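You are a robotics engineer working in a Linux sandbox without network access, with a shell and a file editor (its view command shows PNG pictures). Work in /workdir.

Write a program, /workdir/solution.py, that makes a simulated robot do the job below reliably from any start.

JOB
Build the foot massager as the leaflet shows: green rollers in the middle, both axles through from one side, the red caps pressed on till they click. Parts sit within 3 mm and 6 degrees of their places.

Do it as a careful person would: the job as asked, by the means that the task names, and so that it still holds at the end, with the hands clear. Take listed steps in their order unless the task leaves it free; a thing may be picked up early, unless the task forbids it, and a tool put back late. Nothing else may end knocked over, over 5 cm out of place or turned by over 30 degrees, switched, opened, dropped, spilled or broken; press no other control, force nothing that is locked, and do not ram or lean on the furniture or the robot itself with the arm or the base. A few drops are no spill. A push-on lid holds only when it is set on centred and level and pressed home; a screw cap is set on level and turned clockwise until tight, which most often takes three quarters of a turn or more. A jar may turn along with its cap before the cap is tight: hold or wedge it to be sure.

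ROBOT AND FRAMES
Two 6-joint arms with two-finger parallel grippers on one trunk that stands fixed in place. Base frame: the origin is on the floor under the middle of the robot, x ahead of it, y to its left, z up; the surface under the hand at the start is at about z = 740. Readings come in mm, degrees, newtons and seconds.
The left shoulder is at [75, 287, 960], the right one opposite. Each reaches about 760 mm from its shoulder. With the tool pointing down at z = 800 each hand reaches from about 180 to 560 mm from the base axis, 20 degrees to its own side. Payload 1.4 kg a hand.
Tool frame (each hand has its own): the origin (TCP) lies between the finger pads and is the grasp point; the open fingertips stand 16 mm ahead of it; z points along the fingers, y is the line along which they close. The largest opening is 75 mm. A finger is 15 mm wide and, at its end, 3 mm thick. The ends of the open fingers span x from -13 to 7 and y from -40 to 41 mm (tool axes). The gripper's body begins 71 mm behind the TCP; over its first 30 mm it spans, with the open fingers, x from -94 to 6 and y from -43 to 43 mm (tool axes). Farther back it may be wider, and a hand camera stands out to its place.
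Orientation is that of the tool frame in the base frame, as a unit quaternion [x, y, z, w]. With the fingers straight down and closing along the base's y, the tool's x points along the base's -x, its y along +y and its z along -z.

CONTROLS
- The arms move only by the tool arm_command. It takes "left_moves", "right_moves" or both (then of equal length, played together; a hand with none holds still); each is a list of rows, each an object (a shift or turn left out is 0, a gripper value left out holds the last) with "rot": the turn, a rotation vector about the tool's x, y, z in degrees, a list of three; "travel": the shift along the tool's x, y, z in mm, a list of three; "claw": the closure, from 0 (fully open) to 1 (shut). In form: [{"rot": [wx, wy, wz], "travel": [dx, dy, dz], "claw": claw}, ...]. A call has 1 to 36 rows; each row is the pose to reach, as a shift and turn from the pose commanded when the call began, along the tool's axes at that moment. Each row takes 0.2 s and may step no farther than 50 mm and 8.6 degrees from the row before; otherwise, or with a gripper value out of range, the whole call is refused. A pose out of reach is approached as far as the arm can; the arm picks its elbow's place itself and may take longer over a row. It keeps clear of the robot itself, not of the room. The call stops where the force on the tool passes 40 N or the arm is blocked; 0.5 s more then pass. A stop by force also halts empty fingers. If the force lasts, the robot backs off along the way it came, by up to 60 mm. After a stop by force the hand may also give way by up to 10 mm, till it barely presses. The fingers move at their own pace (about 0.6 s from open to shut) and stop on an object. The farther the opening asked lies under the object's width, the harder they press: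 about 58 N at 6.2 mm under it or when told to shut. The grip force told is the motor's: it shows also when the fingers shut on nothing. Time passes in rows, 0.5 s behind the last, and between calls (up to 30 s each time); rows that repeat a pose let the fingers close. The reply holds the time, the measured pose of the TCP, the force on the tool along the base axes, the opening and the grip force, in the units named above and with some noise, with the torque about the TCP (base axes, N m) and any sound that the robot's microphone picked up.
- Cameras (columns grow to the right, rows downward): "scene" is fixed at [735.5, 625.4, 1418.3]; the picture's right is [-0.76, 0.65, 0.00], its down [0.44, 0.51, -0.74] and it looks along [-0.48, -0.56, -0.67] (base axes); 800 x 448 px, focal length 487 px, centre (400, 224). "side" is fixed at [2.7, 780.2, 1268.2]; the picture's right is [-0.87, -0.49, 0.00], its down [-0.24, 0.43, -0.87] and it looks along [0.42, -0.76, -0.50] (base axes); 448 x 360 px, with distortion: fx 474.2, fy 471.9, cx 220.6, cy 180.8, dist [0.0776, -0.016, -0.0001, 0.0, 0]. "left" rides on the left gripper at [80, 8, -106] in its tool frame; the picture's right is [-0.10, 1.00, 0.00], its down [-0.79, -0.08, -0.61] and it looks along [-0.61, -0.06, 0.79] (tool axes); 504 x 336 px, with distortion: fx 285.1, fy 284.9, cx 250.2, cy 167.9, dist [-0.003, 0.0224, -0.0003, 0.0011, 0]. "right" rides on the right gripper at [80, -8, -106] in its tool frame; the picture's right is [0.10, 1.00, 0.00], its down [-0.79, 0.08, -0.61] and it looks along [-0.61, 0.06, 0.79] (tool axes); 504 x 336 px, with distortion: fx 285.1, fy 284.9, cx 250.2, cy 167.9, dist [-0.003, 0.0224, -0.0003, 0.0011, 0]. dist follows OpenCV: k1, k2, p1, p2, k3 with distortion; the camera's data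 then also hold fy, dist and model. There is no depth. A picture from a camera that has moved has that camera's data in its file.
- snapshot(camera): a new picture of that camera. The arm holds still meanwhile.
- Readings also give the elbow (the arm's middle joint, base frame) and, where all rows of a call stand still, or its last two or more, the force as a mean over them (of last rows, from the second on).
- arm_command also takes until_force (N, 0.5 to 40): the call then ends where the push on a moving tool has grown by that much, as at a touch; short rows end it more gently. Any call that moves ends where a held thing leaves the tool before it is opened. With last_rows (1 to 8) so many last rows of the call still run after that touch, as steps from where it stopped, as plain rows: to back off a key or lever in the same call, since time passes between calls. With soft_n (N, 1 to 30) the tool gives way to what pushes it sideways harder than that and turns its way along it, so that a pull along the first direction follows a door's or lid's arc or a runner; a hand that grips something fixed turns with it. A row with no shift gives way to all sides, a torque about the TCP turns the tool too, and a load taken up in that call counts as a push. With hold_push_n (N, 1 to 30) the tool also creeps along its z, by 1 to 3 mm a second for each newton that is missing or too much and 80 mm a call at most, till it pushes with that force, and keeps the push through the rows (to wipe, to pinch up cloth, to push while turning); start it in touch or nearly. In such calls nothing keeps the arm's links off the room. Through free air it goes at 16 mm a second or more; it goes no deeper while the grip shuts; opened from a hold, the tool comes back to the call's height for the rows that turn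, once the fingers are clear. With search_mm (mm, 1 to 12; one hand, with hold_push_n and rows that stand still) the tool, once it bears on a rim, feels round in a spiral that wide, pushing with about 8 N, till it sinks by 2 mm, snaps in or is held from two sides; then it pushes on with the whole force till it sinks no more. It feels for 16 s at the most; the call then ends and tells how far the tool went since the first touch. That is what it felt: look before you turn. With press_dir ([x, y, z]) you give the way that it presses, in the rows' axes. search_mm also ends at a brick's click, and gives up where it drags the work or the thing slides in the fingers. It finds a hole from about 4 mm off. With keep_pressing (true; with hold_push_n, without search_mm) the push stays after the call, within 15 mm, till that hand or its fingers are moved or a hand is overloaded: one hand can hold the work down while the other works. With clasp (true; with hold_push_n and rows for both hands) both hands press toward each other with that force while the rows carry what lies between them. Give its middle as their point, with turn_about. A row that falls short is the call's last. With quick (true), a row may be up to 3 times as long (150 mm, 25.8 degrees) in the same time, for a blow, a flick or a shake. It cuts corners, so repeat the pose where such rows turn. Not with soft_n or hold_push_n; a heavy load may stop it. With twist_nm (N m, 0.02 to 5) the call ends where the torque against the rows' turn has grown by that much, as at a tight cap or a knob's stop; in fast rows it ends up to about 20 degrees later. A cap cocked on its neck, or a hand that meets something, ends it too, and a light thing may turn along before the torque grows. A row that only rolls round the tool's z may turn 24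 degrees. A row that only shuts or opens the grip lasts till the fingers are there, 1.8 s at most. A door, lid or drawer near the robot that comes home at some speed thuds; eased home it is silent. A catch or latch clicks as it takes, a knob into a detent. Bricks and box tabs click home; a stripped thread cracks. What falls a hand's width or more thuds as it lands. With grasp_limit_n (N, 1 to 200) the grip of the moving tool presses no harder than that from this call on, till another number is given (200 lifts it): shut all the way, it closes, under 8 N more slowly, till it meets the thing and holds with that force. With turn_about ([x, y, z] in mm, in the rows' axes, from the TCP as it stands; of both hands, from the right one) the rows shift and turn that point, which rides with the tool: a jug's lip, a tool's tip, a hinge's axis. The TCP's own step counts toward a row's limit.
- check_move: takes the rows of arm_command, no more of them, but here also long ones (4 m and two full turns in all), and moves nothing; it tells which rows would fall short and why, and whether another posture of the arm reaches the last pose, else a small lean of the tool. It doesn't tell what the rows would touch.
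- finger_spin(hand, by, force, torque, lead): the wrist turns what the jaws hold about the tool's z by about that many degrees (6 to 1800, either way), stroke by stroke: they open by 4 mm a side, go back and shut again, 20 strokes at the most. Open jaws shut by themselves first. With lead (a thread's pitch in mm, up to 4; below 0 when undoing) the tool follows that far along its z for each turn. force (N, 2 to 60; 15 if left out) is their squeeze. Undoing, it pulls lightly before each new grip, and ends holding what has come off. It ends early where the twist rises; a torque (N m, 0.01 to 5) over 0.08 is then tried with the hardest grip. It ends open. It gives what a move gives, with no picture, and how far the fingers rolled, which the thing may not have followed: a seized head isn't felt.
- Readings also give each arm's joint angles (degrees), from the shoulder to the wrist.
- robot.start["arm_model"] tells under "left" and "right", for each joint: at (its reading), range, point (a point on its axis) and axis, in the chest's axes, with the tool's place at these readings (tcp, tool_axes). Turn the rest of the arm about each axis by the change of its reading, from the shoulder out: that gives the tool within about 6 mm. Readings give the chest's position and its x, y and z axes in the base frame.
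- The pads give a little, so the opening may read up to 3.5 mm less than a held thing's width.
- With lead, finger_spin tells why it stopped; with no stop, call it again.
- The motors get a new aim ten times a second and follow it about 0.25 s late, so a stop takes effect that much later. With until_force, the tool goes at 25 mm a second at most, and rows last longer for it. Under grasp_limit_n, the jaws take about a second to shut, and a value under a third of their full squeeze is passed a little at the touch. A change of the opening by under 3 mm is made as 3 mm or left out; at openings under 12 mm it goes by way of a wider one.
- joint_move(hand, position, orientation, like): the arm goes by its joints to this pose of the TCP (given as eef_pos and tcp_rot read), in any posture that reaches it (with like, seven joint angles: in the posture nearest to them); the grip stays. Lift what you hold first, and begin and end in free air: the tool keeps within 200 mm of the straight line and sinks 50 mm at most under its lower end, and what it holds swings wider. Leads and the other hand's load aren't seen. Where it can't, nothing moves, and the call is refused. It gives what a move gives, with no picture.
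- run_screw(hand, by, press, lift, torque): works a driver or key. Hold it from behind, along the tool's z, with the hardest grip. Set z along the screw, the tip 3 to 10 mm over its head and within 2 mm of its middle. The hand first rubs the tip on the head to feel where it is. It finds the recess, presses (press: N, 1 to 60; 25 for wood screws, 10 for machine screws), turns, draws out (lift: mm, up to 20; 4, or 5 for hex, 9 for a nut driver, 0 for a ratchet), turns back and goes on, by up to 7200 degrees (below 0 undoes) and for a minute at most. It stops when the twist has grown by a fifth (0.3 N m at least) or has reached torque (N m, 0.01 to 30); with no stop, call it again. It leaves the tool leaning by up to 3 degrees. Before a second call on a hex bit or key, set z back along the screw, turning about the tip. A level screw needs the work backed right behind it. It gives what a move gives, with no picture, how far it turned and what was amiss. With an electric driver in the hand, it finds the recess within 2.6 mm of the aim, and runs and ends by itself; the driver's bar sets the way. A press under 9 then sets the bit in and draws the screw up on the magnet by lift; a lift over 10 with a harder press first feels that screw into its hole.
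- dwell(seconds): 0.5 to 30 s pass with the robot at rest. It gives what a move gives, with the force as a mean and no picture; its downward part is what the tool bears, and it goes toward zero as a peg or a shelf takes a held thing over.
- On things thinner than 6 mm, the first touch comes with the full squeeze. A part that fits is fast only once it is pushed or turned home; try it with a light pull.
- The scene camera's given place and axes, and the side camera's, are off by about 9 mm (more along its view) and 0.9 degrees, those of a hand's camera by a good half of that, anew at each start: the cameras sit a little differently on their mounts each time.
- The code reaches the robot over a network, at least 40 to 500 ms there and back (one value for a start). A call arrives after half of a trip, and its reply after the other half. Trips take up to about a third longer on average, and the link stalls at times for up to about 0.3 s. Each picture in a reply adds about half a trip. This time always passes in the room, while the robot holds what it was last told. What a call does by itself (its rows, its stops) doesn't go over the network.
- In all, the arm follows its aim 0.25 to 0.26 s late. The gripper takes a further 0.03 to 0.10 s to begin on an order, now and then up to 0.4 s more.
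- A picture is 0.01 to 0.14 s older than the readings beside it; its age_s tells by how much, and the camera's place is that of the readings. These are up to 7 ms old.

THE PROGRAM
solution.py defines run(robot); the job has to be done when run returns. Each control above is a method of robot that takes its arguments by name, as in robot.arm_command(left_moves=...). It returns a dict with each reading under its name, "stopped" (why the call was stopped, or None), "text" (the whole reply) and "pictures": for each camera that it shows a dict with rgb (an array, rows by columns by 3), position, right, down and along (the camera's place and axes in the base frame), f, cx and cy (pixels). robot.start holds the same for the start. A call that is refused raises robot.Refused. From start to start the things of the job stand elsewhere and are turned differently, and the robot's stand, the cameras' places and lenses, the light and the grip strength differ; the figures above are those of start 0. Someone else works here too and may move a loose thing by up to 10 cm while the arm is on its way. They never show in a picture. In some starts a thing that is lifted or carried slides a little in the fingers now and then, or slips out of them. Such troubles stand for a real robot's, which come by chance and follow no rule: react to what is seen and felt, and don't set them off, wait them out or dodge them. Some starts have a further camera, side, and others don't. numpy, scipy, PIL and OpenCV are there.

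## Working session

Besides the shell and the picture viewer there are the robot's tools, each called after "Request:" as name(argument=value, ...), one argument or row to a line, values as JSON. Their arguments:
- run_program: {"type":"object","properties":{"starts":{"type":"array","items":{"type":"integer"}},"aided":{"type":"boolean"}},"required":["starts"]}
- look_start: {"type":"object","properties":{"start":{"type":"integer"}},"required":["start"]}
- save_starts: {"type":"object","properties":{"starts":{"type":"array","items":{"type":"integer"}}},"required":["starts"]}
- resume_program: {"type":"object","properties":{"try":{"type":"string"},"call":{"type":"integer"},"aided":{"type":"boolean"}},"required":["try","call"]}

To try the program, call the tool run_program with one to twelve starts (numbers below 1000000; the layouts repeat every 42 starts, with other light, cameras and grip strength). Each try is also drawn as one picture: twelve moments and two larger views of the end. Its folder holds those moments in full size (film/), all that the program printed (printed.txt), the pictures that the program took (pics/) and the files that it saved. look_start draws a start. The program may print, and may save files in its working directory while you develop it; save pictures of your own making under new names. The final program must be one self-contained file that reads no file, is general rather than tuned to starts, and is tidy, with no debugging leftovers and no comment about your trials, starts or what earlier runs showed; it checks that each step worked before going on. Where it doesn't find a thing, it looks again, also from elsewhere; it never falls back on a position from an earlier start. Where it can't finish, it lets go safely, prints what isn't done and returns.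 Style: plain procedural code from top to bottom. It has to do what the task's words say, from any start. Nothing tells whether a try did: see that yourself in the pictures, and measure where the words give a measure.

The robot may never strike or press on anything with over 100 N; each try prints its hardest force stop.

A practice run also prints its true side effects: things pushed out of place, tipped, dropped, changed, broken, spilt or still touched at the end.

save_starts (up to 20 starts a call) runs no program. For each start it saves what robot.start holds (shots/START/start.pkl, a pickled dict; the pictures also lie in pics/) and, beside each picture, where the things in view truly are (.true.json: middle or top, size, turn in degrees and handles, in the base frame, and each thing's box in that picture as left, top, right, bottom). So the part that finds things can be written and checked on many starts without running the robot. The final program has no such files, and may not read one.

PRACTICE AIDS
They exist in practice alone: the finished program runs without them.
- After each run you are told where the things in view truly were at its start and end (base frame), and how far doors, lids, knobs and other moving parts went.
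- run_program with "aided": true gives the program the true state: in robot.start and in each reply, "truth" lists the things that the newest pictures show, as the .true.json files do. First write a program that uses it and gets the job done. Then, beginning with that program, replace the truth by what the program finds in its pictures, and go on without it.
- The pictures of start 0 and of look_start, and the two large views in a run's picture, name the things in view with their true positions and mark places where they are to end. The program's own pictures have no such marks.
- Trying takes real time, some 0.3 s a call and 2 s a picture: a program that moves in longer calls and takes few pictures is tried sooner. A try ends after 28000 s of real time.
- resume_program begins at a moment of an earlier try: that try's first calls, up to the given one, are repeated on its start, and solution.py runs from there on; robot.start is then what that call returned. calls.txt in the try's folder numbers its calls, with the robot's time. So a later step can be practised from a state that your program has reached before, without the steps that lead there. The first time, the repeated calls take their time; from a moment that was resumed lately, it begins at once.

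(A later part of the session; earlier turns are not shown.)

```bash
cd /workdir && cat src/g_parts.py src/h_frame.py
```

```text
# ---------------------------------------------------------------- finding the parts

COLOUR = {"brown": BROWN, "green": GREEN, "cap": RED, "axle": DARK}
RADIUS = {"brown": ROLLER_RADIUS, "green": ROLLER_RADIUS, "cap": KNOB, "axle": KNOB}
LOOSE = [8, 8, 5, 0.01, 5, 12]        # how far a part may be from a first guess


def place_of(part):
    return world["frame"] @ part["seat"] if "seat" in part else part["place"]


def middle_of(part):
    """The middle of a part, or of an axle's head."""
    return apply(place_of(part), (-HEAD_LENGTH / 2 * (part["kind"] == "axle"), 0, 0))


def things(but=None):
    """The frame and the parts that aren't in a hand, as posed shapes."""
    parts = [(place_of(part), SHAPES[part["kind"]]) for part in world["parts"] if part is not but]
    return [(world["frame"], FRAME)] + parts


def shows(view, point):
    uv = pixels(view, point)
    return lookup(~view["gripper"], uv, False) and norm(point - view["camera"][:3, 3]) < 480


def fit_part(views, place, kind, spread, blockers, rounds=([8, 6, 4], [4, 3, 2])):
    """Fit a part in several pictures at once."""
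    shape = SHAPES[kind]
    for reaches in rounds:
        fits = [fit(view, place, shape, spread, reaches, gripper_of(view) + blockers) for view in views]
        place = fuse(place, spread, [found for found in fits if found["share"] > 0.4])
    agree = sum(found["agree"] for found in fits)
    share = sum(found["agree"] * found["share"] for found in fits) / max(agree, 1)
    return dict(kind=kind, place=place, agree=agree, share=share,
                sure=sum(found["agree"] >= 12 and found["share"] > 0.55 for found in fits))


def spots_of(views, kind):
    """Points at which the pictures agree on a patch of the part's colour and size."""
    height, size = TABLE_Z + RADIUS[kind] + 7, RADIUS[kind] / CELL
    if kind == "axle":
        views = [dict(view, label=np.where((view["label"] == GREY) & (view["light"] < 0.6), DARK, view["label"]))
                 for view in views]
    labels = np.array([seen_from_above(view, height) for view in views])
    share = (labels == COLOUR[kind]).sum(0) / ((labels != UNSEEN).sum(0) + 0.3)
    patches = cv2.GaussianBlur(share, (0, 0), 0.5 * size) - 0.9 * cv2.GaussianBlur(share, (0, 0), 1.5 * size)
    patches[(world["leaflet"] < 5) | (distance_to(world["room"] > 0) > (20 if kind == "axle" else 120))] = 0
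    return [np.r_[spot, height] for spot in peaks(patches, 0.15, 1.6 * RADIUS[kind])]


def shaft_directions(views, head):
    """The two likeliest directions of a shaft from this head."""
    yaws = np.arange(0, 360, 1.5)
    line = [(x, y, 0) for y in (0, 10, -10) for x in range(20, 170, 5)]
    points = np.array([apply(flat(*head, yaw), line) for yaw in yaws])
    score = np.zeros(len(yaws))
    for view in views:
        steel = np.isin(view["label"], (GREY, DARK)) & ~view["gripper"]
        steel = lookup(cv2.dilate(steel.astype(np.uint8), np.ones((3, 3))), pixels(view, points)).reshape(len(yaws), 3, -1)
        score += (steel[:, 0] * (1 - steel[:, 1:].mean(1))).sum(1)
    best = yaws[score.argmax()]
    return best, yaws[np.where(abs(wrap(yaws - best)) > 6, score, -1).argmax()]


def hollow(view, face):
    """Whether the end face of a cap, which looks along this pose's x, has a hole in it."""
    circle = np.array([(0, np.cos(a), np.sin(a)) for a in np.arange(0, 360, 30) * RAD])
    middle, rim = (np.median(lookup(view["rgb"][..., 0], pixels(view, apply(face, radius * circle))))
                   for radius in (1.5, 7))
    say("   hollow", middle, rim)  #D
    return middle < 0.7 * rim


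def identify(views, kind, spot):
    """The pose of a part near this point, however it lies, or None."""
    views = sorted((view for view in views if shows(view, spot)), key=lambda view: norm(spot - view["camera"][:3, 3]))
    views = [view for view in views if view["hand"] == views[0]["hand"]]
    if not views:
        return None
    if kind == "axle":
        guesses = [flat(*spot, yaw) @ shift(x=HEAD_LENGTH / 2) for yaw in shaft_directions(views[:3], spot)]
    else:
        guesses = [flat(*spot, yaw) for yaw in range(0, 180, 30)] + [shift(*spot) @ turn(y=-90)]
    best = max((fit_part(views[:3], guess, kind, LOOSE, things()[:1]) for guess in guesses),
               key=lambda found: found["agree"] * found["share"] ** 2)
    place = best["place"]
    say("   identify", kind, spot, len(views), best["agree"], best["share"], best["sure"], place[:3, 3], place[:3, 0] * 10)  #D
    if best["sure"] < min(2, len(views)) or not -10 < place[2, 3] - TABLE_Z - RADIUS[kind] < 60:
        return None
    if kind == "cap" and place[1, 0] < 0:
        place = place @ turn(z=180)
    if kind != "axle" and abs(place[2, 0]) < np.sin(10 * RAD):
        place = flat(*place[:3, 3], yaw_of(place))
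    return level(place)


def register(views, kind):
    """Note the loose parts of a kind that these pictures show, in place of those thought to be there."""
    world["parts"] = [part for part in world["parts"] if part["kind"] != kind or "seat" in part
                      or sum(shows(view, part["place"][:3, 3]) for view in views) < 2]

    def new(point):
        return all(norm(point - middle_of(part)) > 1.5 * RADIUS[kind] for part in world["parts"] if part["kind"] == kind)

    for spot in spots_of(views, kind):
        part = dict(kind=kind, place=identify(views, kind, spot) if new(spot) else None)
        if part["place"] is not None and new(middle_of(part)):
            world["parts"].append(part)


# ---------------------------------------------------------------- grips and the place of work

# The tool's pose on a level part. The axle is held with the camera on the side of its tip, and the
# cap high up, above the slats of its cradle.
HOLD = {"brown": shift(-5, 0, 5) @ downward(0, 20), "green": shift(-5, 0, 5) @ downward(0, 20),
        "cap": shift(-7.5, 0, 11.5) @ downward(0, 35), "axle": shift(-12, 0, 7) @ downward(180, -15)}
BACKING = shift(-18, 0, 6) @ downward(0, 35)     # on the head of a seated axle
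WORKER = {"brown": "right", "green": "right", "cap": "right", "axle": "left"}
LEANS = (0, 8, -8, 16, -16, 24, -24, 32, -32)
ROWS = (1, -1)
ROLLERS = ("brown", "green")
PITCH = 40.7                                     # from one roller to the next
OUTER_SEAT = CHEEK_IN - ROLLER_LENGTH / 2        # of a roller that touches its cheek
AXLE_TRAVEL = SHAFT_LENGTH + 18
FOOTPRINT = np.array([(x, y, 0) for x in np.linspace(-76, 76, 9) for y in np.linspace(-70, 70, 9)])
CORRIDOR = np.array([(x, y, 0) for x in np.arange(-280, -76, 12) for y in np.linspace(-53, 53, 9)])


def seat(kind, row, x=0.0):
    """A part's place in the frame, whose x is the way that the axles go in. x shifts the part along it."""
    if kind == "axle":
        return shift(x - CHEEK_OUT, row * ROW, BORE)
    if kind == "cap":
        return shift(x + CHEEK_OUT + CAP_LENGTH / 2, row * ROW, BORE + 0.5) @ turn(z=180)
    return shift(x, row * ROW, BORE - 1) @ turn(z=180)


def seated(kinds=SHAPES, row=None):
    return [part for part in world["parts"]
            if part["kind"] in kinds and "seat" in part and row in (None, np.sign(part["seat"][1, 3]))]


def loose(kinds=SHAPES):
    return [part for part in world["parts"] if part["kind"] in kinds and "seat" not in part]


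def room_for(hand, tools, gap, bodies=()):
    """Degrees that the joints have to spare at these poses, or 0 if the hand would touch something."""
    room = 90.0
    for each in tools:
        q = joints_for(hand, each)
        if q is None:
            return 0.0
        room = min(room, joint_room(hand, q))
    points = np.vstack([apply(each, hand_points(gap)) for each in tools])
    return room if aloft(points, TABLE_Z) and clearance(points, bodies) > 0 else 0.0


def best_lean(hand, places, hold, gap=45, bodies=()):
    """The least roll about a part's axis with which the hand can hold it at all these places, or None."""
    best, most = None, 3
    for lean in LEANS:
        room = room_for(hand, [place @ turn(x=lean) @ hold for place in places], gap, bodies)
        if room > 9:
            return lean
        if room > most:
            best, most = lean, room
    return best


def lean_at(hand, seats, hold, gap=45, bodies=()):
    lean = best_lean(hand, [world["frame"] @ each for each in seats], hold, gap, bodies)
    if lean is None:
        raise Mishap("the " + hand + " hand has no room at the frame")
    return lean


def within_reach(frame, spare):
    """Whether the hands can fit every part with the frame standing there, with some lean to spare."""
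    jobs = [("right", "brown", HOLD["brown"], OUTER_SEAT, -OUTER_SEAT, 16),
            ("left", "axle", HOLD["axle"], -AXLE_TRAVEL - 10, 10, 32),
            ("right", "cap", HOLD["cap"], 40, -10, 24), ("left", "axle", BACKING, -25, 10, 32)]
    for (hand, kind, hold, first, last, most), row in itertools.product(jobs, ROWS):
        lean = best_lean(hand, [frame @ seat(kind, row, x) for x in (first, last)], hold)
        if lean is None or abs(lean) > max(most - spare, 16):
            return False
    return True


def obstacles():
    """A map of the distance to the tray, the rack, the leaflet and the loose parts."""
    layer = np.minimum(world["stock"], world["leaflet"] - 10)
    for part in loose():
        shaft = [(apply(part["place"], (x, 0, 0)), 4) for x in range(0, 171, 8) if part["kind"] == "axle"]
        for point, radius in [(middle_of(part), 1.2 * RADIUS[part["kind"]])] + shaft:
            layer = np.minimum(layer, norm(GRID - point[:2], axis=2) - radius)
    return layer


def work_cost(frames):
    """How unsuitable places of the frame are: far from the shoulders, askew, or cramped."""
    def placed(points):
        return points @ frames[:, :3, :3].transpose(0, 2, 1) + frames[:, None, :3, 3]

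    layer = obstacles()
    rim = on_map(world["room"], placed(0.8 * FOOTPRINT)).min(1)
    room, corridor = (on_map(layer, placed(points), 99).min(1) for points in (FOOTPRINT, CORRIDOR))
    cost = (wrap(np.arctan2(frames[:, 1, 0], frames[:, 0, 0]) / RAD + 95) / 20) ** 2
    for hand, xs in (("left", (-100, -270)), ("right", (-20, 100))):
        ends = placed(np.array([(x, row * ROW, 0) for x in xs for row in ROWS]))
        cost += (np.maximum(norm(ends[..., :2] - arms[hand]["points"][0, :2], axis=2).max(1) - 380, 0) / 70) ** 2
    cost += sum((np.maximum(ample - have, 0) / 15) ** 2 for ample, have in ((50, rim), (35, room), (28, corridor)))
    return np.where((rim > 5) & (room > 6) & (corridor > 4), cost, np.inf)


def choose_work_place():
    frames = np.array([on_table(x, y, yaw) for x in range(280, 620, 10) for y in range(-120, 240, 10)
                       for yaw in range(-130, -69, 5)])
    cost = work_cost(frames)
    for i in np.argsort(cost)[:min(300, np.isfinite(cost).sum())]:
        if within_reach(frames[i], 8):
            say("work place", frames[i][:2, 3], yaw_of(frames[i]), cost[i], cost.min())  #D
            return frames[i]
    raise Mishap("there is no place to work within reach of both hands")


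# ---------------------------------------------------------------- moving the frame

CHEEK_HOLDS = [shift(side * (CHEEK_IN + CHEEK_OUT) / 2, 0, 40) @ downward(heading, pitch)
               for side in (1, -1) for heading in (90, -90) for pitch in (0, 15, 30, -15)]
CHEEK_GAP = 44
HALTS = ((1, 1), (1, 0.5), (0.5, 0.5), (1, 0), (0.5, 0))      # shares of the way and of the turn


def carry_plan(goal):
    """A hand, its hold on a cheek and the frame's places on the way to the goal, or to a halt before it.

    A frame with parts in it is taken by the top of the cheek, and drawn over the table.
    """
    start, room, loaded = world["frame"], obstacles(), bool(seated())
    spin = wrap(yaw_of(goal) - yaw_of(start), 360 if loaded else 180)
    spins = [spin] if loaded else [spin, spin - 180 * np.sign(spin)]
    holds = [shift(z=17 * loaded) @ hold for hold in CHEEK_HOLDS]
    for (shifted, turned), whole, delay in itertools.product(HALTS, spins, (1, 3)):
        places = [flat(*(start[:3, 3] + (goal - start)[:3, 3] * shifted * share),
                       yaw_of(start) + whole * turned * share ** delay) for share in np.linspace(0, 1, 9)]
        footprints = np.array([apply(place, FOOTPRINT) for place in places])
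        least = min(12, on_map(world["leaflet"], footprints[0]).min() - 3)
        if on_map(world["leaflet"], footprints).min() < least or on_map(room, footprints[-1]).min() < 6:
            continue
        if on_map(world["room"], apply(places[-1], 0.8 * FOOTPRINT)).min() < 5:
            continue
        lift = shift(z=0 if loaded else 14 if on_map(room, footprints[1:]).min() > 8 else 62)
        places = [start] + [lift @ place for place in places] + places[-1:]
        stops = [shift(z=45) @ start, *places, shift(z=45) @ places[-1]]
        options = [(room_for(hand, [place @ hold for place in stops], 45), hand, hold)
                   for hand in HANDS if not arms[hand]["held"] for hold in holds
                   if clearance(apply(start @ hold, hand_points(CHEEK_GAP)), things()[1:]) > 0]
        options = [(min(15, spare) - 25 * hold[2, 2], hand, hold) for spare, hand, hold in options if spare]
        if options:
            say("carry", shifted, turned, whole, delay, lift[2, 3], max(options, key=lambda option: option[0])[:2], max(options, key=lambda option: option[0])[2][:3, 2])  #D
            return *max(options, key=lambda option: option[0])[1:], places
    raise Mishap("neither hand can move the frame")


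def touched_frame(place=None):
    """The frame may have moved: the next pictures tell afresh where it stands."""
    add_stand(world["frame"] if place is None else place)


def see_frame(hand, heading=None, x=0):
    """Look at the frame, from further sides if need be, and over the whole table at last."""
    park(OTHER[hand])
    middle = apply(world["frame"], (x, 0, 25))
    heading = bearing(hand, middle) if heading is None else heading
    for swerve, tilt, distance in ((0, 25, 285), (40, 20, 380), (-40, 20, 380)):
        view = look(hand, middle, heading + swerve, tilt, distance, 23)
        if view and take_in_frame(view):
            return view
    if not find_frame(survey(hand) + survey(OTHER[hand])):
        raise Mishap("the frame is not to be seen")
    raise Mishap("the frame has moved far")


def carry_frame(goal):
    hand, hold, places = carry_plan(goal)
    see_frame(hand, yaw_of(places[0] @ hold @ turn(y=180)))
    if max(np.divide(gap_between(places[0], world["frame"]), (15, 8))) > 1:
        return
    grasp = world["frame"] @ hold
    travel(hand, shift(z=45) @ grasp)
    set_gap(hand, CHEEK_GAP)
    settle(hand, shift(z=45) @ grasp, 2)
    touched_frame()
    if creep(hand, grasp, 15) and shut(hand, CHEEK_OUT - CHEEK_IN):
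        path = [arms[hand]["q"]]
        for place in places[1:-1]:
            path += line(hand, path[-1], place @ hold, 20)
        if follow(hand, path[1:], touching=True):
            move(hand, shift(z=-1.5) @ places[-1] @ hold, 3, touching=True)
        else:
            move(hand, pose(tool(hand)[:3, :3], np.r_[tool(hand)[:2, 3], grasp[2, 3]]), 4, touching=True)
        say("carried", arms[hand]["gap"], to_step(inv(places[-1] @ hold) @ tool(hand)))  #D
        touched_frame(tool(hand) @ inv(hold))
    release(hand, CHEEK_GAP, (0, 0, 45))
    see_frame(hand)


def face_frame():
    """Call that way the frame's x which leads to the robot's right."""
    if world["frame"][1, 0] > 0 and not seated():
        touched_frame(world["frame"] @ turn(z=180))


def place_frame():
    """Bring the frame to where both hands can work on it."""
    goal = choose_work_place()
    for _ in range(6):
        face_frame()
        now, best = work_cost(np.array([world["frame"], goal]))
        say("frame at", world["stands"][-1], "cost", now, best)  #D
        if now < best + 1.5 and within_reach(world["frame"], 0):
            return
        carry_frame(goal)
    raise Mishap("the frame doesn't come to the place of work")
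```

```bash
cd /workdir && cat src/i_handling.py src/k_main.py dev/main.py dev/devkit.py
```

```text
# ---------------------------------------------------------------- taking parts

OPENING = {"brown": 62, "green": 62, "cap": 40, "axle": 40}
ROLLER_GAP = 53     # the opening with which the fingers fit between the rows


def shut(hand, width):
    """Shut the fingers and tell whether they hold something of this width."""
    set_gap(hand, 0)
    say("shut", hand, arms[hand]["gap"])  #D
    return width - 7 < arms[hand]["gap"] < width + 5


def forget(part):
    world["parts"] = [other for other in world["parts"] if other is not part]


def search(kind, hand, near):
    """Look for loose parts round a point, then over the whole table."""
    park(OTHER[hand])
    target = (*near[:2], TABLE_Z + 20)
    views = [look(hand, target, bearing(hand, near) + swerve, 20, 360) for swerve in (-60, 0, 60)]
    register([view for view in views if view], kind)
    count = sum(part["kind"] == kind for part in world["parts"])
    if count < (4 if kind == "brown" else 2):
        register(survey(hand) + survey(OTHER[hand]), kind)


def grasp_for(hand, part):
    """The part's pose, turned and rolled as the hand can best take it, or None."""
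    kind = part["kind"]
    ways = [part["place"]] + [part["place"] @ turn(z=180)] * (kind in ("brown", "green"))
    for place in sorted(ways, key=lambda way: way[:3, 0] @ world["frame"][:3, 0]):
        lean = best_lean(hand, [place @ shift(z=z) for z in (0, 60)], HOLD[kind], OPENING[kind], things(part))
        if lean is not None:
            return place @ turn(x=lean)
    return None


def slipped(hand):
    return arms[hand]["gap"] < 2 * RADIUS[arms[hand]["held"]["kind"]] - 7


def check_hold(hand):
    if slipped(hand):
        raise Mishap("the " + arms[hand]["held"]["kind"] + " part has slipped out")


def held_place(hand):
    return tool(hand) @ arms[hand]["held"]["grip"]


def hand_bodies(hand):
    return [(tool(hand), fingers(arms[hand]["gap"])), (tool(hand), PALM)]


def sight_held(hand, views):
    """Measure how the held part lies in the fingers, in which it may have slid or swivelled."""
    check_hold(hand)
    dump("held", views, hand=hand)  #D
    held = arms[hand]["held"]
    blockers = things() + hand_bodies(hand)
    fits = []
    spread = [0.3, 0.3, 4, 0.01, 1, 0.5] if views[0]["hand"] == hand else [3, 1.5, 3, 0.01, 3, 1.2]
    for droop in (0, 4, -4, 8, -8, 12, -12, 17, -17, 22, 28, 34):
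        guess = tool(hand) @ turn(y=droop * np.sign(held["grip"][1, 1])) @ held["grip"]
        fits.append(fit_part(views, guess, held["kind"], spread, blockers, ([12, 8, 5], [4, 3, 2])))
        found = fits[-1]  #D
        say("held seen", droop, len(views), found["agree"], found["share"], found["sure"], to_step(inv(held_place(hand)) @ found["place"]))  #D
        if fits[-1]["sure"] == len(views) and fits[-1]["share"] > 0.72:
            break
    found = max(fits, key=lambda each: each["agree"] * each["share"] * (1.25 if each is fits[0] else 1))
    for i, view in enumerate(views): show(view, [(found["place"], held["shape"])], f"held{i}", gripper_of(view) + blockers)  #D
    if not found["sure"]:
        raise Mishap("the " + held["kind"] + " part is not to be seen in the hand")
    held["grip"] = inv(tool(hand)) @ found["place"]


def draw_back(hand):
    """Draw a held axle out of the frame, or a cap off its axle, and raise the hand."""
    held = arms[hand]["held"]
    if held and held["kind"] in ("axle", "cap"):
        length = SHAFT_LENGTH if held["kind"] == "axle" else CAP_LENGTH / 2
        line_up = inv(world["frame"]) @ held_place(hand)
        x, y, z = apply(line_up, (length, 0, 0))
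        depth = 12 + CHEEK_OUT + x if held["kind"] == "axle" else 28 + CHEEK_OUT - x
        if depth > 0 and abs(x) < 110 and abs(abs(y) - ROW) < 9 and abs(z - BORE) < 9 and abs(line_up[0, 0]) > 0.95:
            creep(hand, held_place(hand) @ shift(x=-depth) @ inv(held["grip"]), 12, 9)
    move(hand, raised(hand, tool(hand)), touching=True)


def free_spots(near):
    """Points on the bare table, away from all things and from the axles' way, the nearest first."""
    taken = apply(world["frame"], np.vstack([FOOTPRINT, CORRIDOR]))[:, :2]
    room = np.minimum(np.minimum(obstacles(), world["room"]), cKDTree(taken).query(GRID)[0])
    return peaks(np.minimum(room, 60) - norm(GRID - near[:2], axis=2) / 15 + 30 * (room > 25), 25, 45)


def relay_plan(part):
    """A hand and its poses for taking a part that it cannot use as it lies, and for laying it down well.

    A part that stands on end is tipped most of the way, and falls the rest.
    """
    kind, place, middle = part["kind"], part["place"], middle_of(part)
    if abs(place[2, 0]) > 0.7:
        takes = [(heading, 35, -35) for heading in range(0, 360, 30)]
    else:
        takes = [(yaw_of(place) + swerve, pitch, pitch) for swerve in (0, 180, 90, -90)[:2 if kind == "axle" else 4]
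                 for pitch in (0, 25)]
    corners = np.vstack([corners for corners, _ in SHAPES[kind]["solids"]])
    spots = free_spots(middle)
    for hand, (heading, pitch, tipped) in itertools.product((WORKER[kind], OTHER[WORKER[kind]]), takes):
        take = shift(*middle) @ shift(z=8) @ downward(heading, pitch)
        if arms[hand]["held"] or room_for(hand, [take, shift(z=60) @ take], OPENING[kind], things(part)) < 5:
            continue
        for spot, turned in itertools.product(spots, range(0, 360, 15)):
            put = shift(*spot, TABLE_Z) @ downward(turned, tipped)
            laid = put @ inv(take) @ place
            put = shift(z=TABLE_Z + 1.5 - apply(laid, corners)[:, 2].min()) @ put
            facing = {"cap": laid[1, 0], "axle": -laid[1, 0]}.get(kind, abs(laid[1, 0]))
            if (facing > 0.88 or kind == "cap" and tipped != pitch and facing < -0.88) \
                    and best_lean(WORKER[kind], [flat(*spot, TABLE_Z + RADIUS[kind], yaw_of(laid) % 180)]
                                  if kind != "axle" else [level(laid)], HOLD[kind]) is not None \
                    and room_for(hand, [put, shift(z=60) @ put], OPENING[kind], things(part)) > 5:
                return hand, take, put
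    raise Mishap("neither hand can take the " + kind + " part")


def relay(part):
    kind = part["kind"]
    hand, take, put = relay_plan(part)
    say("relay", kind, hand, take[:3, 3], take[:3, 2], put[:3, 3], put[:3, 2])  #D
    park(OTHER[hand])
    travel(hand, shift(z=60) @ take)
    set_gap(hand, OPENING[kind])
    settle(hand, shift(z=60) @ take, 2)
    if creep(hand, take, 12) and shut(hand, 2 * RADIUS[kind]):
        forget(part)
        arms[hand]["held"] = dict(kind=kind, shape=SHAPES[kind], grip=inv(take) @ part["place"])
        travel(hand, shift(z=20) @ put)
        creep(hand, put, 7, 3)
    release(hand, OPENING[kind], (0, 0, 50))
    search(kind, WORKER[kind], tool(hand)[:3, 3])


def fetch(kind):
    """Take a loose part of this kind, after a close look from two sides."""
    hand = WORKER[kind]
    arm = arms[hand]
    if arm["held"]:
        return
    park(OTHER[hand])
    if not loose([kind]):
        search(kind, hand, world["frame"][:3, 3])
    parts = sorted(loose([kind]), key=lambda part: norm(middle_of(part) - world["frame"][:3, 3]))
    part, place = next(((part, place) for part in parts for place in [grasp_for(hand, part)] if place is not None),
                       (None, None))
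    if not parts:
        raise Mishap("no " + kind + " part is to be seen")
    if part is None:
        relay(parts[0])
        raise Mishap("the " + kind + " part had to be laid afresh")
    middle = middle_of(part)
    set_gap(hand, OPENING[kind])
    across = min((yaw_of(place) + 90, yaw_of(place) - 90), key=lambda yaw: abs(wrap(yaw - bearing(hand, middle))))
    views = [look(hand, middle, across, 30, 210)]
    travel(hand, place @ shift(z=60) @ HOLD[kind])
    views = [view for view in views + [snap(hand)] if view]
    lying = level(place)
    found = fit_part(views, slide(views[-1], lying, SHAPES[kind], 14)[0], kind, [6, 6, 4, 0.01, 1, 8], things(part))
    say("close look", kind, found["agree"], found["share"], found["sure"], to_step(inv(lying) @ found["place"]))  #D
    for i, view in enumerate(views): show(view, [(found["place"], SHAPES[kind])], f"look{i}")  #D
    if found["sure"] < len(views):
        search(kind, hand, middle)
        raise Mishap("the " + kind + " part isn't where it was")
    part["place"] = found["place"]
    if kind == "cap" and hollow(views[-1], found["place"] @ turn(z=180) @ shift(x=CAP_LENGTH / 2)):
        part["place"] = found["place"] @ turn(z=180)
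        raise Mishap("the cap lies the other way round")
    place = found["place"] @ inv(lying) @ place
    grasp = place @ HOLD[kind]
    move(hand, place @ shift(z=24) @ HOLD[kind])
    settle(hand, place @ shift(z=24) @ HOLD[kind], 1.5)
    if creep(hand, grasp, 9):
        settle(hand, grasp, 1.0 if kind == "cap" else 1.5, tries=5)
    taken = shut(hand, 2 * RADIUS[kind])
    offset = apply(inv(tool(hand)), place[:3, 3]) * [1, 0, 1]
    say("grasped", to_step(inv(place) @ tool(hand) @ inv(HOLD[kind])))  #D
    if not taken or not creep(hand, place @ shift(z=10) @ HOLD[kind], 11, 6):
        set_gap(hand, OPENING[kind])
        move(hand, place @ shift(z=60) @ HOLD[kind], touching=True)
        search(kind, hand, middle)
        raise Mishap("the " + kind + " part hasn't come up with the fingers")
    forget(part)
    arm["held"] = dict(kind=kind, shape=SHAPES[kind], grip=pose(inv(HOLD[kind])[:3, :3], offset))
    draw_back(hand)
    check_hold(hand)


def release(hand, gap, way):
    """Open the fingers to a gap and draw the hand off by this shift."""
    set_gap(hand, gap)
    arms[hand]["held"] = None
    move(hand, shift(*way) @ tool(hand), 8, touching=True)
    arms[hand]["claw"] = 0.0


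# ---------------------------------------------------------------- the job

def look_round():
    """Find the frame and the parts, and calibrate both arms."""
    if not find_frame(survey("left") + survey("right")):
        raise Mishap("the frame is not to be seen")
    map_table(25)
    for hand in ("right", "left"):
        study_frame(hand, 5)
    map_table(0)
    for kind in SHAPES:
        register(world["views"], kind)
    say("parts", [(p["kind"], p["place"][:3, 3], round(yaw_of(p["place"]))) for p in world["parts"]])  #D


def set_frame():
    """Stand the frame at the place of work and refine the calibration there."""
    place_frame()
    for hand in HANDS:
        study_frame(hand, 5)
    world["work place"] = world["frame"]
    say("misfits", [round(s["misfit"]) for s in world["sightings"]], [arms[h]["zero"] for h in HANDS])  #D


def build_row(row):
    fill_row(row)
    push_axle(row)


def check_build():
    """Space the rollers, and see that the axles and the caps are home."""
    space_rollers()
    view = see_frame("right", yaw_of(world["frame"]) + 90)
    for part in seated(["axle", "cap"]):
        found = fit_part([view], place_of(part), part["kind"], [4, 0.5, 0.5, 0.01, 0.1, 0.1], things(part))
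        say("   home", part["kind"], found["agree"], found["share"], found["sure"], to_step(inv(place_of(part)) @ found["place"]))  #D


def recover():
    """Bring both hands up from the work, and look for what they have lost."""
    lost = []
    for hand in ("right", "left"):
        arm = arms[hand]
        if arm["held"] and slipped(hand):
            lost.append((arm["held"]["kind"], hand, held_place(hand)[:3, 3]))
            arm["held"] = None
        elif not arm["held"] and arm["claw"] == 1:
            set_gap(hand, min(arm["gap"] + 14, 75))
        draw_back(hand)
        if not arm["held"]:
            arm["claw"] = 0.0
    for kind, hand, near in lost:
        search(kind, hand, near)


def attempt(step, *details):
    """Do a step, afresh after each mishap. Tells whether it was done."""
    world["misses"] = 0
    for failures in range(9):
        try:
            if failures:
                recover()
            if max(np.divide(gap_between(world.get("work place", world["frame"]), world["frame"]), (30, 10))) > 1:
                set_frame()
            step(*details)
            return True
        except (Mishap, world["robot"].Refused) as mishap:
            print("Mishap:", mishap)
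            say("MISHAP", mishap, "\n", traceback.format_exc().split("\n")[-4:-2], truth_local()); checkpoint(f"mishap{DEV['n']}")  #D
    return False


def let_go():
    """Put down what the hands hold and take them out of the way."""
    for hand in HANDS:
        try:
            recover()
            park(hand)
        except (Mishap, world["robot"].Refused) as mishap:
            print("Mishap:", mishap)


STEPS = [("finding the parts", look_round), ("setting the frame", set_frame),
         ("the first row of rollers and its axle", build_row, 1), ("the second row and its axle", build_row, -1),
         ("the first cap", press_cap, 1), ("the second cap", press_cap, -1), ("spacing the rollers", check_build)]


def run(robot):
    world.update(robot=robot, frame=np.eye(4), sightings=[], stands=[], views=[], parts=[], sounds=[])
    for hand in HANDS:
        set_up_arm(hand, robot.start)
    note(robot.start)
    world["views"] += [sight_fingers(prepare(hand, robot.start["pictures"][hand])) for hand in HANDS]
    for i, (_, *step) in enumerate(STEPS):
        if not attempt(*step):
            print("Not done:", ", ".join(name for name, *_ in STEPS[i:]))
            break
    else:
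        print("The massager is built.")
    let_go()



NAMES = ["studied", "placed", "row1", "row-1", "cap1", "cap-1", "spaced"]
def run(robot):
    robot = Spy(robot)
    world.update(robot=robot, frame=np.eye(4), sightings=[], stands=[], views=[], parts=[], sounds=[])
    if RESUME: restore(RESUME); note(robot.start) if "left_eef_pos" in robot.start else None
    else:
        for hand in HANDS: set_up_arm(hand, robot.start)
        note(robot.start)
        world["views"] += [sight_fingers(prepare(hand, robot.start["pictures"][hand])) for hand in HANDS]
    skip = bool(RESUME)
    if RESUME and "state_mishap" in RESUME:
        first = DEV["stage"]; recover(); skip = False
    else: first = 0
    try:
        for i, (name, (_, *step)) in enumerate(zip(NAMES, STEPS)):
            if i < first: continue
            if skip: skip = not RESUME.endswith(f"state_{name}.pkl"); continue
            DEV["stage"] = i
            if not attempt(*step): say("NOT DONE", name); print("NOT DONE", name); break
            say("TRUTH", truth_local()); checkpoint(name)
            if name == STOP: break
        else: say("BUILT"); print("BUILT")
        let_go()
    except Exception:
        say(traceback.format_exc()); checkpoint("failed")
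    say("real", time.time() - DEV["t0"])


# ======== development only
import pickle, time, os, sys, traceback
from PIL import Image
np.set_printoptions(precision=1, suppress=True, linewidth=200)
DEV = dict(n=0, trace=[], shown=0, t=0, truth={}, t0=time.time(), offline=False)
PAL = np.array([(0,0,0),(60,90,200),(128,128,128),(240,200,100),(130,60,20),(255,0,0),(0,200,0)], np.uint8)
def say(*a):
    text = f"[{DEV['n']} {DEV['t']:.0f}s] " + " ".join(f"{x:.2f}" if isinstance(x, float) else str(x) for x in a)
    if DEV["offline"]: print(text); return
    with open("log.txt", "a") as f: f.write(text + "\n")
def trace(hand, path, aims, way, before, touching):
    DEV["trace"].append(dict(n=DEV["n"], hand=hand, goal=path[-1], aim=aims[-1], way=way, before=before, q=arms[hand]["q"], touching=touching, rows=len(path), droop=arms[hand]["droop"].copy()))
def draw(view, items=(), k=2, gamma=.8, blockers=None, lab=False):
    im = cv2.resize(PAL[view['label']] if lab else (255*(view['rgb'].clip(0,255)/255)**gamma).astype(np.uint8), None, fx=k, fy=k, interpolation=cv2.INTER_NEAREST if lab else cv2.INTER_CUBIC)
    for place, shape in items:
        P, N = outline(view, place, shape, gripper_of(view) if blockers is None else blockers); uv = pixels(view, apply(place, P))
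        if len(uv) == 0: continue
        o = find_edges(view, uv, N, shape, 3)
        for u, x in zip(uv, o): cv2.circle(im, tuple(int(round(a)) for a in (u+.5)*k-.5), 1, (255,0,255) if np.isnan(x) else (0,255,255) if abs(x) < 2*shape['rough'] else (255,255,0), -1)
    return im
def show(view, items, name, blockers=None):
    if DEV["offline"]: return
    Image.fromarray(draw(view, items, blockers=blockers)).save(f"o{DEV['n']:03d}_{name}.jpg", quality=88)
def checkpoint(name):
    keep = {k: v for k, v in world.items() if k != "robot"}
    def slim(v): return {k: (x if k not in ("rgb", "light") else x.astype(np.float16)) for k, x in v.items()}
    memo = {}
    def one(v, full):
        if id(v) not in memo: memo[id(v)] = slim(v) if full else {k: x for k, x in v.items() if k in ("hand", "q")}
        return memo[id(v)]
    keep["views"] = [one(v, name in ("survey", "studied")) for v in world["views"]]
    if name not in ("survey", "studied"): keep["views"] = []
    keep["sightings"] = [dict(s, view=one(s["view"], False)) for s in world["sightings"]]
    pickle.dump((arms, keep, DEV), open(f"state_{name}.pkl", "wb")); say("CHECKPOINT", name)
def dump(name, views, **more):
    if DEV["offline"]: return
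    slim = [{k: (x if k not in ("rgb", "light") else x.astype(np.float16)) for k, x in v.items()} for v in views]
    keep = {k: v for k, v in world.items() if k in ("frame", "parts")}
    pickle.dump((arms, keep, slim, more, DEV["truth"][max(DEV["truth"])] if DEV["truth"] else None), open(f"d{DEV['n']:03d}_{name}.pkl", "wb"))
def undump(path):
    A, W, V, more, T = pickle.load(open(path, "rb"))
    arms.clear(); arms.update(A); world.update(W); DEV["truth"] = {0: T} if T else {}
    for v in V:
        for k in ("rgb", "light"): v[k] = v[k].astype(np.float32)
    return V, more
def restore(path):
    A, W, D = pickle.load(open(path, "rb"))
    arms.clear(); arms.update(A); world.update(W); DEV.update({k: D[k] for k in ("n", "t", "truth", "stage") if k in D})
    for v in world["views"]:
        for k in ("rgb", "light"): v[k] = v[k].astype(np.float32)
class Spy:
    def __init__(self, robot): self.robot = robot; self.start = robot.start; self.Refused = robot.Refused; self.see(robot.start)
    def see(self, r):
        DEV["t"] = r.get("t", DEV["t"])
        if "left_force" in r: self.last = r
        if r.get("truth"): DEV["truth"][DEV["n"]] = r["truth"]
        if "text" in r and not DEV["offline"]: open("texts.txt", "a").write(f"--- {DEV['n']}\n" + r["text"] + "\n")
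        odd = [l for l in r.get("text", "").split("\n") if l and not l.startswith(("t:", "left", "right", "chest", "stops so far"))]
        if odd and "t" in r and DEV["n"]: say("TEXT", odd)
        return r
    def __getattr__(self, name):
        def call(**k):
            r = getattr(self.robot, name)(**k); DEV["n"] += 1
            return self.see(r)
        return call
def truth(name=""):
    if not DEV["truth"]: return []
    return [(t["name"][:6], t["centre"], t["yaw"], t["tilt"]) for t in DEV["truth"][max(DEV["truth"])] if name in t["name"]]
DEBUG_SQUEEZE = False
def truth_local(only=""):
    """true parts in the true frame's axes"""
    T = DEV["truth"][max(DEV["truth"])] if DEV["truth"] else []
    F = [t for t in T if "frame" in t["name"]]
    if not F: return "no frame"
    yaw = F[0]["yaw"] + (0 if np.sin(F[0]["yaw"] * RAD) < 0 else 180)
    f = flat(*F[0]["centre"][:2], TABLE_Z, yaw)
    return f"frame {F[0]['centre']} {yaw} " + " ".join(f"{t['name'][:4]}{apply(inv(f), t['centre'])}{t['tilt'] if t['tilt'] != 90 else ''}" for t in T if only in t["name"] and "frame" not in t["name"] and norm(apply(inv(f), t["centre"])[:2]) < 130)
```

```bash
cd /workdir && cat src/j_steps.py
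```

```text
# ---------------------------------------------------------------- the rollers

def see_rollers():
    """Measure the seated rollers along their axis. Those that have left their cradles count as loose again."""
    views = {side: see_frame("right", yaw_of(world["frame"]) + 90, 55 * side) for side in (-1, 1)}
    dump("seated2", list(views.values()))  #D
    rollers, strays = seated(ROLLERS), []
    for part in rollers:
        part["seat"][0, 3] = np.clip(part["seat"][0, 3], -ROLLER_LENGTH, ROLLER_LENGTH)
    for part in rollers:
        near = [view for side, view in views.items() if side != -part["side"]]
        found = fit_part(near, place_of(part), part["kind"], [4, 2, 0.5, 0.01, 0.5, 3], things(part)[1:])
        offset = to_step(inv(place_of(part)) @ found["place"])
        if found["sure"] and abs(offset[1]) < 3.5 and abs(offset[5]) < 8:
            part["seat"] = part["seat"] @ shift(x=offset[0])
        elif not seated(["axle"], np.sign(part["seat"][1, 3])):
            strays.append(part)
        say("   seated", part["kind"], part["seat"][:2, 3], found["agree"], found["share"], offset, "STRAY" if strays and strays[-1] is part else "")  #D
    for side, view in views.items(): show(view, things()[:1] + [(place_of(p), SHAPES[p["kind"]]) for p in world["parts"] if "seat" in p], f"seated{side}")  #D
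    for part in strays:
        forget(part)
    for kind in {part["kind"] for part in strays}:
        search(kind, "right", world["frame"][:3, 3])


def over_frame(hand, spot):
    """Bring the hand to a pose that depends on the frame's place, and see from there that the frame is there."""
    for _ in range(3):
        travel(hand, spot())
        view = snap(hand)
        if not take_in_frame(view):
            see_frame(hand)
        elif miss(hand, spot()) < 12:
            return view
    raise Mishap("the frame isn't where it was")


def lay_roller(kind, row, side):
    """Lower a roller into its cradle. An outer one comes down clear of its cheek and is then pushed up to it."""
    hand = WORKER[kind]
    fetch(kind)
    held = arms[hand]["held"]
    others = {part["side"]: part["seat"][0, 3] for part in seated(ROLLERS, row)}
    if not side:
        x = (others[1] + others[-1]) / 2
    else:
        x = side * max(OUTER_SEAT - 5, (OUTER_SEAT + ROLLER_LENGTH + side * others.get(0, -20 * side)) / 2)
    lean = lean_at(hand, [shift(z=z) @ seat(kind, row, x) for z in (50, 5)], inv(held["grip"]), ROLLER_GAP, things())

    def spot(dx=0, z=50):
        return world["frame"] @ shift(z=z) @ seat(kind, row, x + dx) @ turn(x=lean) @ inv(held["grip"])

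    sight_held(hand, [over_frame(hand, spot)])
    touched_frame()
    for dx in (0, 2.5, -2.5, 5, -5) if 0 in others or not side else (0, -3 * side, -6 * side):
        settle(hand, spot(dx, 49), 0.8, focus(loose=tool(hand)[2, :3]))
        if creep(hand, spot(dx, 4), 7, 3):
            break
        check_hold(hand)
        move(hand, spot(dx, 49), touching=True)
    else:
        raise Mishap("the roller meets something on its way down")
    if side:
        dx = side * (OUTER_SEAT + 3) - x
        creep(hand, spot(dx, 0), 6)
    settle(hand, spot(dx, -0.5), 1.2, tries=2)
    check_hold(hand)
    say("laid", lean, dx, apply(inv(world["frame"]), held_place(hand)[:3, 3]))  #D
    release(hand, ROLLER_GAP, spot()[:3, :3] @ held["grip"][:3, 2] * 45)
    world["parts"].append(dict(kind=kind, side=side, seat=seat(kind, row, side * OUTER_SEAT)))


def shift_roller(part, distance):
    """Slide a seated roller along the frame's x."""
    hand, hold = "right", shift(z=4) @ HOLD[part["kind"]]
    lean = lean_at(hand, [shift(x, 0, z) @ part["seat"] for x, z in ((0, 45), (0, 2), (distance / 2, 2))],
                   hold, ROLLER_GAP, things(part))

    def spot(z=45):
        return world["frame"] @ part["seat"] @ turn(x=lean) @ shift(z=z) @ hold

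    set_gap(hand, ROLLER_GAP)
    over_frame(hand, spot)
    settle(hand, spot(), 1.0, focus(loose=tool(hand)[2, :3]))
    touched_frame()
    if creep(hand, spot(0), 12):
        settle(hand, spot(0), 1.0, tries=4)
        if shut(hand, 2 * ROLLER_RADIUS):
            goal = shift(*world["frame"][:3, 0] * distance) @ tool(hand)
            creep(hand, goal, 5)
            settle(hand, goal, 0.7, tries=3)
            say("shifted", part["kind"], distance, to_step(inv(world["frame"]) @ tool(hand) @ inv(goal) @ world["frame"]))  #D
            part["seat"] = shift(x=distance) @ part["seat"]
    release(hand, ROLLER_GAP, (spot() - spot(0))[:3, 3])


def fill_row(row):
    """Lay the rollers that a row lacks: first the brown ones at the cheeks, then the green one between them."""
    for _ in range(10):
        held = arms["right"]["held"]
        if not held and seated(ROLLERS):
            see_rollers()
        there = {part["side"]: part for part in seated(ROLLERS, row)}
        lacking = [side for side in (-1, 1, 0) if side not in there]
        astray = [part for side, part in there.items() if side and side * part["seat"][0, 3] < PITCH]
        if not lacking:
            return
        if lacking == [0] and astray and not held:
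            shift_roller(astray[0], astray[0]["side"] * (OUTER_SEAT + 2) - astray[0]["seat"][0, 3])
        else:
            lay_roller("brown" if lacking[0] else "green", row, lacking[0])
        say("TRUTH", truth_local())  #D
    raise Mishap("the rollers don't stay in their cradles")


def space_rollers():
    """Spread the rollers evenly, which their axles have dragged to one side."""
    for _ in range(5):
        see_rollers()
        jobs = []
        for part in seated(ROLLERS):
            x, goal = part["seat"][0, 3], part["side"] * PITCH
            if not -1.2 < (x - goal) * (part["side"] or 1) < (1.9 if part["side"] else 1.2):
                jobs.append((part, goal - np.clip(x, -OUTER_SEAT, OUTER_SEAT)))
        if not jobs:
            return
        for part, distance in sorted(jobs, key=lambda job: -job[0]["side"] * np.sign(job[1])):
            shift_roller(part, distance)
        say("TRUTH", truth_local())  #D
    raise Mishap("the rollers don't stay evenly spaced")


# ---------------------------------------------------------------- the axles

AXLE_STAGES = (-157, -140, -100, -58, -18, 2)     # each ends just past a place where the tip may catch
TIP_OFFSETS = ((0, 0), (0, -2), (0, 2), (2, 0), (-2, 0), (0, -4), (3, -2), (-3, -2))


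def sight_from_other(hand, target, distance, viewpoints):
    """Measure with the other hand's camera how the part in this hand lies to the frame."""
    views = [look(OTHER[hand], apply(world["frame"], target), yaw_of(world["frame"]) + heading, tilt, distance, 30)
             for heading, tilt in viewpoints]
    views = [view for view in views if view and take_in_frame(view)]
    if not views:
        raise Mishap("the frame is out of sight")
    sight_held(hand, views)


def watch_frame(before):
    """Follow the frame with the right camera, which stands still. Gives the new fit and how far it was pushed along."""
    seen = fit_frame(snap("right"), before["place"])
    if not seen["score"]:
        raise Mishap("the frame isn't where it was")
    moved = to_step(inv(before["place"]) @ seen["place"])
    touched_frame(world["frame"] @ flat(*moved[:2], 0, moved[5]))
    return seen, moved[0]


def push_axle(row):
    """Push an axle through a row. Where its tip catches, draw it back a little and aim it beside the last try."""
    hand = "left"
    fetch("axle")
    held = arms[hand]["held"]
    lean = lean_at(hand, [seat("axle", row, x) for x in (-AXLE_TRAVEL, 5)], HOLD["axle"])

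    def spot(x, y=0, z=0):
        """The axle at x from home, with its tip set off by y and z: once well inside, by a tilt about the hole."""
        depth = SHAFT_LENGTH + x - 7
        aside = turn(0, -z / depth / RAD, y / depth / RAD) if depth > 40 else shift(0, y, z)
        return world["frame"] @ seat("axle", row, 7) @ aside @ shift(x=x - 7) @ turn(x=lean) @ inv(held["grip"])

    park("right")
    travel(hand, raised(hand, spot(-AXLE_TRAVEL)))
    sight_from_other(hand, (-80, 0, 45), 310, [(115, 45)])
    weights = focus(apply(held["grip"], [(0, 0, 0), (SHAFT_LENGTH, 0, 0)]), held["grip"][:3, 0])
    travel(hand, spot(-AXLE_TRAVEL))
    settle(hand, spot(8 - AXLE_TRAVEL), 1.2, weights)
    sight_from_other(hand, (-80, 0, 30), 310, [(105, 45), (140, 10)])
    spare = line(hand, arms[hand]["q"], spot(5), 70)
    view = look("right", apply(world["frame"], (0, 0, 25)), yaw_of(world["frame"]) + 160, 30, 320, 28, spare)
    seen = fit_frame(view, world["frame"]) if view else dict(score=0)
    if not seen["score"] or gap_between(seen["place"], world["frame"])[0] > 6:
        raise Mishap("the frame isn't where it was")
    settle(hand, spot(10 - AXLE_TRAVEL), 1.0, weights)
    touched_frame()
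    for x in AXLE_STAGES:
        for offset in TIP_OFFSETS:
            if any(offset):
                creep(hand, spot(x - 26), 12, 8, weights)
                settle(hand, spot(x - 24, *offset), 1.0, weights, 4)
            done = creep(hand, spot(x, *offset), 8, 4, weights) and settle(hand, spot(x, *offset), 2, weights, 3)
            seen, pushed = watch_frame(seen)
            say("axle in", x, offset, done, pushed, to_step(inv(spot(x) @ held["grip"]) @ held_place(hand)), truth_local("steel"))  #D
            check_hold(hand)
            if x > 0 or done and pushed < 3:
                break
        else:
            raise Mishap("the axle has caught on its way")
    release(hand, OPENING["axle"], spot(0)[:3, :3] @ held["grip"][:3, :3] @ (-8, 0, 30))
    world["parts"].append(dict(kind="axle", seat=seat("axle", row)))


# ---------------------------------------------------------------- the caps

CAP_OFFSETS = ((0, 0), (0, -2), (0, 2), (2, 0), (-2, 0))


def strain(hand, point, force):
    """Degrees by which the joints give way when the hand pushes with this force at a point."""
    arm = arms[hand]
    _, axes, points = chain(hand, arm["q"] + arm["zero"], arm["base"])
    return force @ jacobian(axes, points, point)[:3] / RAD / 1000 / STIFFNESS


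def clicked():
    """Whether the cap was heard to snap on, and not to pop off since."""
    return world["sounds"][-1:] in (["snap"], ["click"])


def squeeze(point, way, distance):
    """Press the hands together along a line, harder and harder, until something clicks.

    They have this distance to go freely. The joints are commanded as much further as they give
    way, so that the hands keep their poses.
    """
    poses = {hand: tool(hand) for hand in HANDS}
    extra = {hand: np.zeros(6) for hand in HANDS}
    world["sounds"] = []
    for force in range(4, 48, 2):
        closed = sum(SIDE[hand] * (tool(hand) - poses[hand])[:3, 3] @ way for hand in HANDS)
        if force > 12 and closed < distance - 3:
            break
        aims = {}
        for hand, share in zip(HANDS, (0.35, -0.65)):
            q = line(hand, arms[hand]["q"], shift(*way * closed * share) @ poses[hand], 50)[-1]
            extra[hand] = np.clip(extra[hand] + 0.3 * (q - arms[hand]["q"]), -3, 3)
            aims[hand] = [q + arms[hand]["droop"] + extra[hand] + strain(hand, point, SIDE[hand] * force * way)]
        done = command(aims, hold=1)
        say("squeeze", force, done, *[to_step(inv(world["frame"]) @ tool(h) @ inv(poses[h]) @ shift(*point) @ pose(world["frame"][:3, :3])) - np.r_[apply(inv(world["frame"]), point), 0, 0, 0] for h in HANDS], closed - distance, world["robot"].last["left_force"], world["robot"].last["right_force"])  #D
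        if DEBUG_SQUEEZE: snap("right"); say("      ", truth_local("axle"))  #D
        if not done or clicked():
            break
    command({hand: list(np.linspace(arm["aim"], arm["q"] + arm["droop"], 9)[1:]) for hand, arm in arms.items()}, 1)


def back_axle(row):
    """Take the head of a seated axle with the left hand. Gives the way back from it."""
    hand = "left"
    part, = seated(["axle"], row)
    lean = lean_at(hand, [shift(z=z) @ part["seat"] for z in (0, 45)], BACKING, OPENING["axle"], things()[:1])

    def spot(x=-25, z=45):
        return place_of(part) @ turn(x=lean) @ shift(x, 0, z) @ BACKING

    arms[hand]["claw"] = 1 - OPENING["axle"] / 75
    view = over_frame(hand, spot)
    found = fit_part([view], place_of(part), "axle", [4, 0.5, 0.5, 0.01, 0.1, 0.1], things(part))
    out = to_step(inv(place_of(part)) @ found["place"])[0] if found["sure"] else 0
    say("head", found["agree"], found["share"], to_step(inv(place_of(part)) @ found["place"]))  #D
    show(view, [(world["frame"], FRAME), (found["place"], SHAPES["axle"])], "head", gripper_of(view) + things(part))  #D
    out = min(out + 1.5, 0)
    move(hand, spot(out - 4, 24))
    settle(hand, spot(out - 4, 24), 1.5)
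    touched_frame()
    if creep(hand, spot(out, 0), 9):
        settle(hand, spot(out, 0), 1.2, tries=4)
    back = (spot() - spot(0, 0))[:3, 3]
    if not shut(hand, 2 * KNOB):
        raise Mishap("the fingers missed the axle's head")
    return back


def press_cap(row):
    """Press a cap on the tip of an axle, whose head the left hand holds against it."""
    hand = "right"
    fetch("cap")
    held = arms[hand]["held"]
    aside = shift(0, *CAP_OFFSETS[world["misses"] % len(CAP_OFFSETS)])
    lean = lean_at(hand, [seat("cap", row, x) for x in (35, 0)], HOLD["cap"])

    def spot(x=30, z=32):
        return world["frame"] @ aside @ shift(z=z) @ seat("cap", row, x) @ turn(x=lean) @ inv(held["grip"])

    over_frame(hand, spot)
    sight_from_other(hand, (70, 15 * row, 45), 260, [(50, 40), (-15, 40)])
    say("TRUTH", truth_local("axle"), "thought", apply(inv(world["frame"]), held_place(hand)[:3, 3]))  #D
    back = back_axle(row)
    check_hold(hand)
    way = world["frame"][:3, 0]
    weights = focus(apply(held["grip"], [(0, 0, 0), (40, 0, 0)]), held["grip"][:3, 0])
    move(hand, spot(26, 0))
    settle(hand, spot(22, 0), 0.8, weights)
    for x in (17, 13, 9):
        if not creep(hand, spot(x, 0), 5, 2, weights):
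            break
    squeeze(held_place(hand)[:3, 3], way, (tool(hand) - spot(0, 0))[:3, 3] @ way)
    touched_frame()
    if not clicked():
        world["misses"] += 1
        raise Mishap("the cap hasn't clicked")
    set_gap(hand, OPENING["cap"])
    release("left", OPENING["axle"], back)
    release(hand, OPENING["cap"], (spot(15, 45) - spot(0, 0))[:3, 3])
    world["parts"].append(dict(kind="cap", seat=seat("cap", row)))
```

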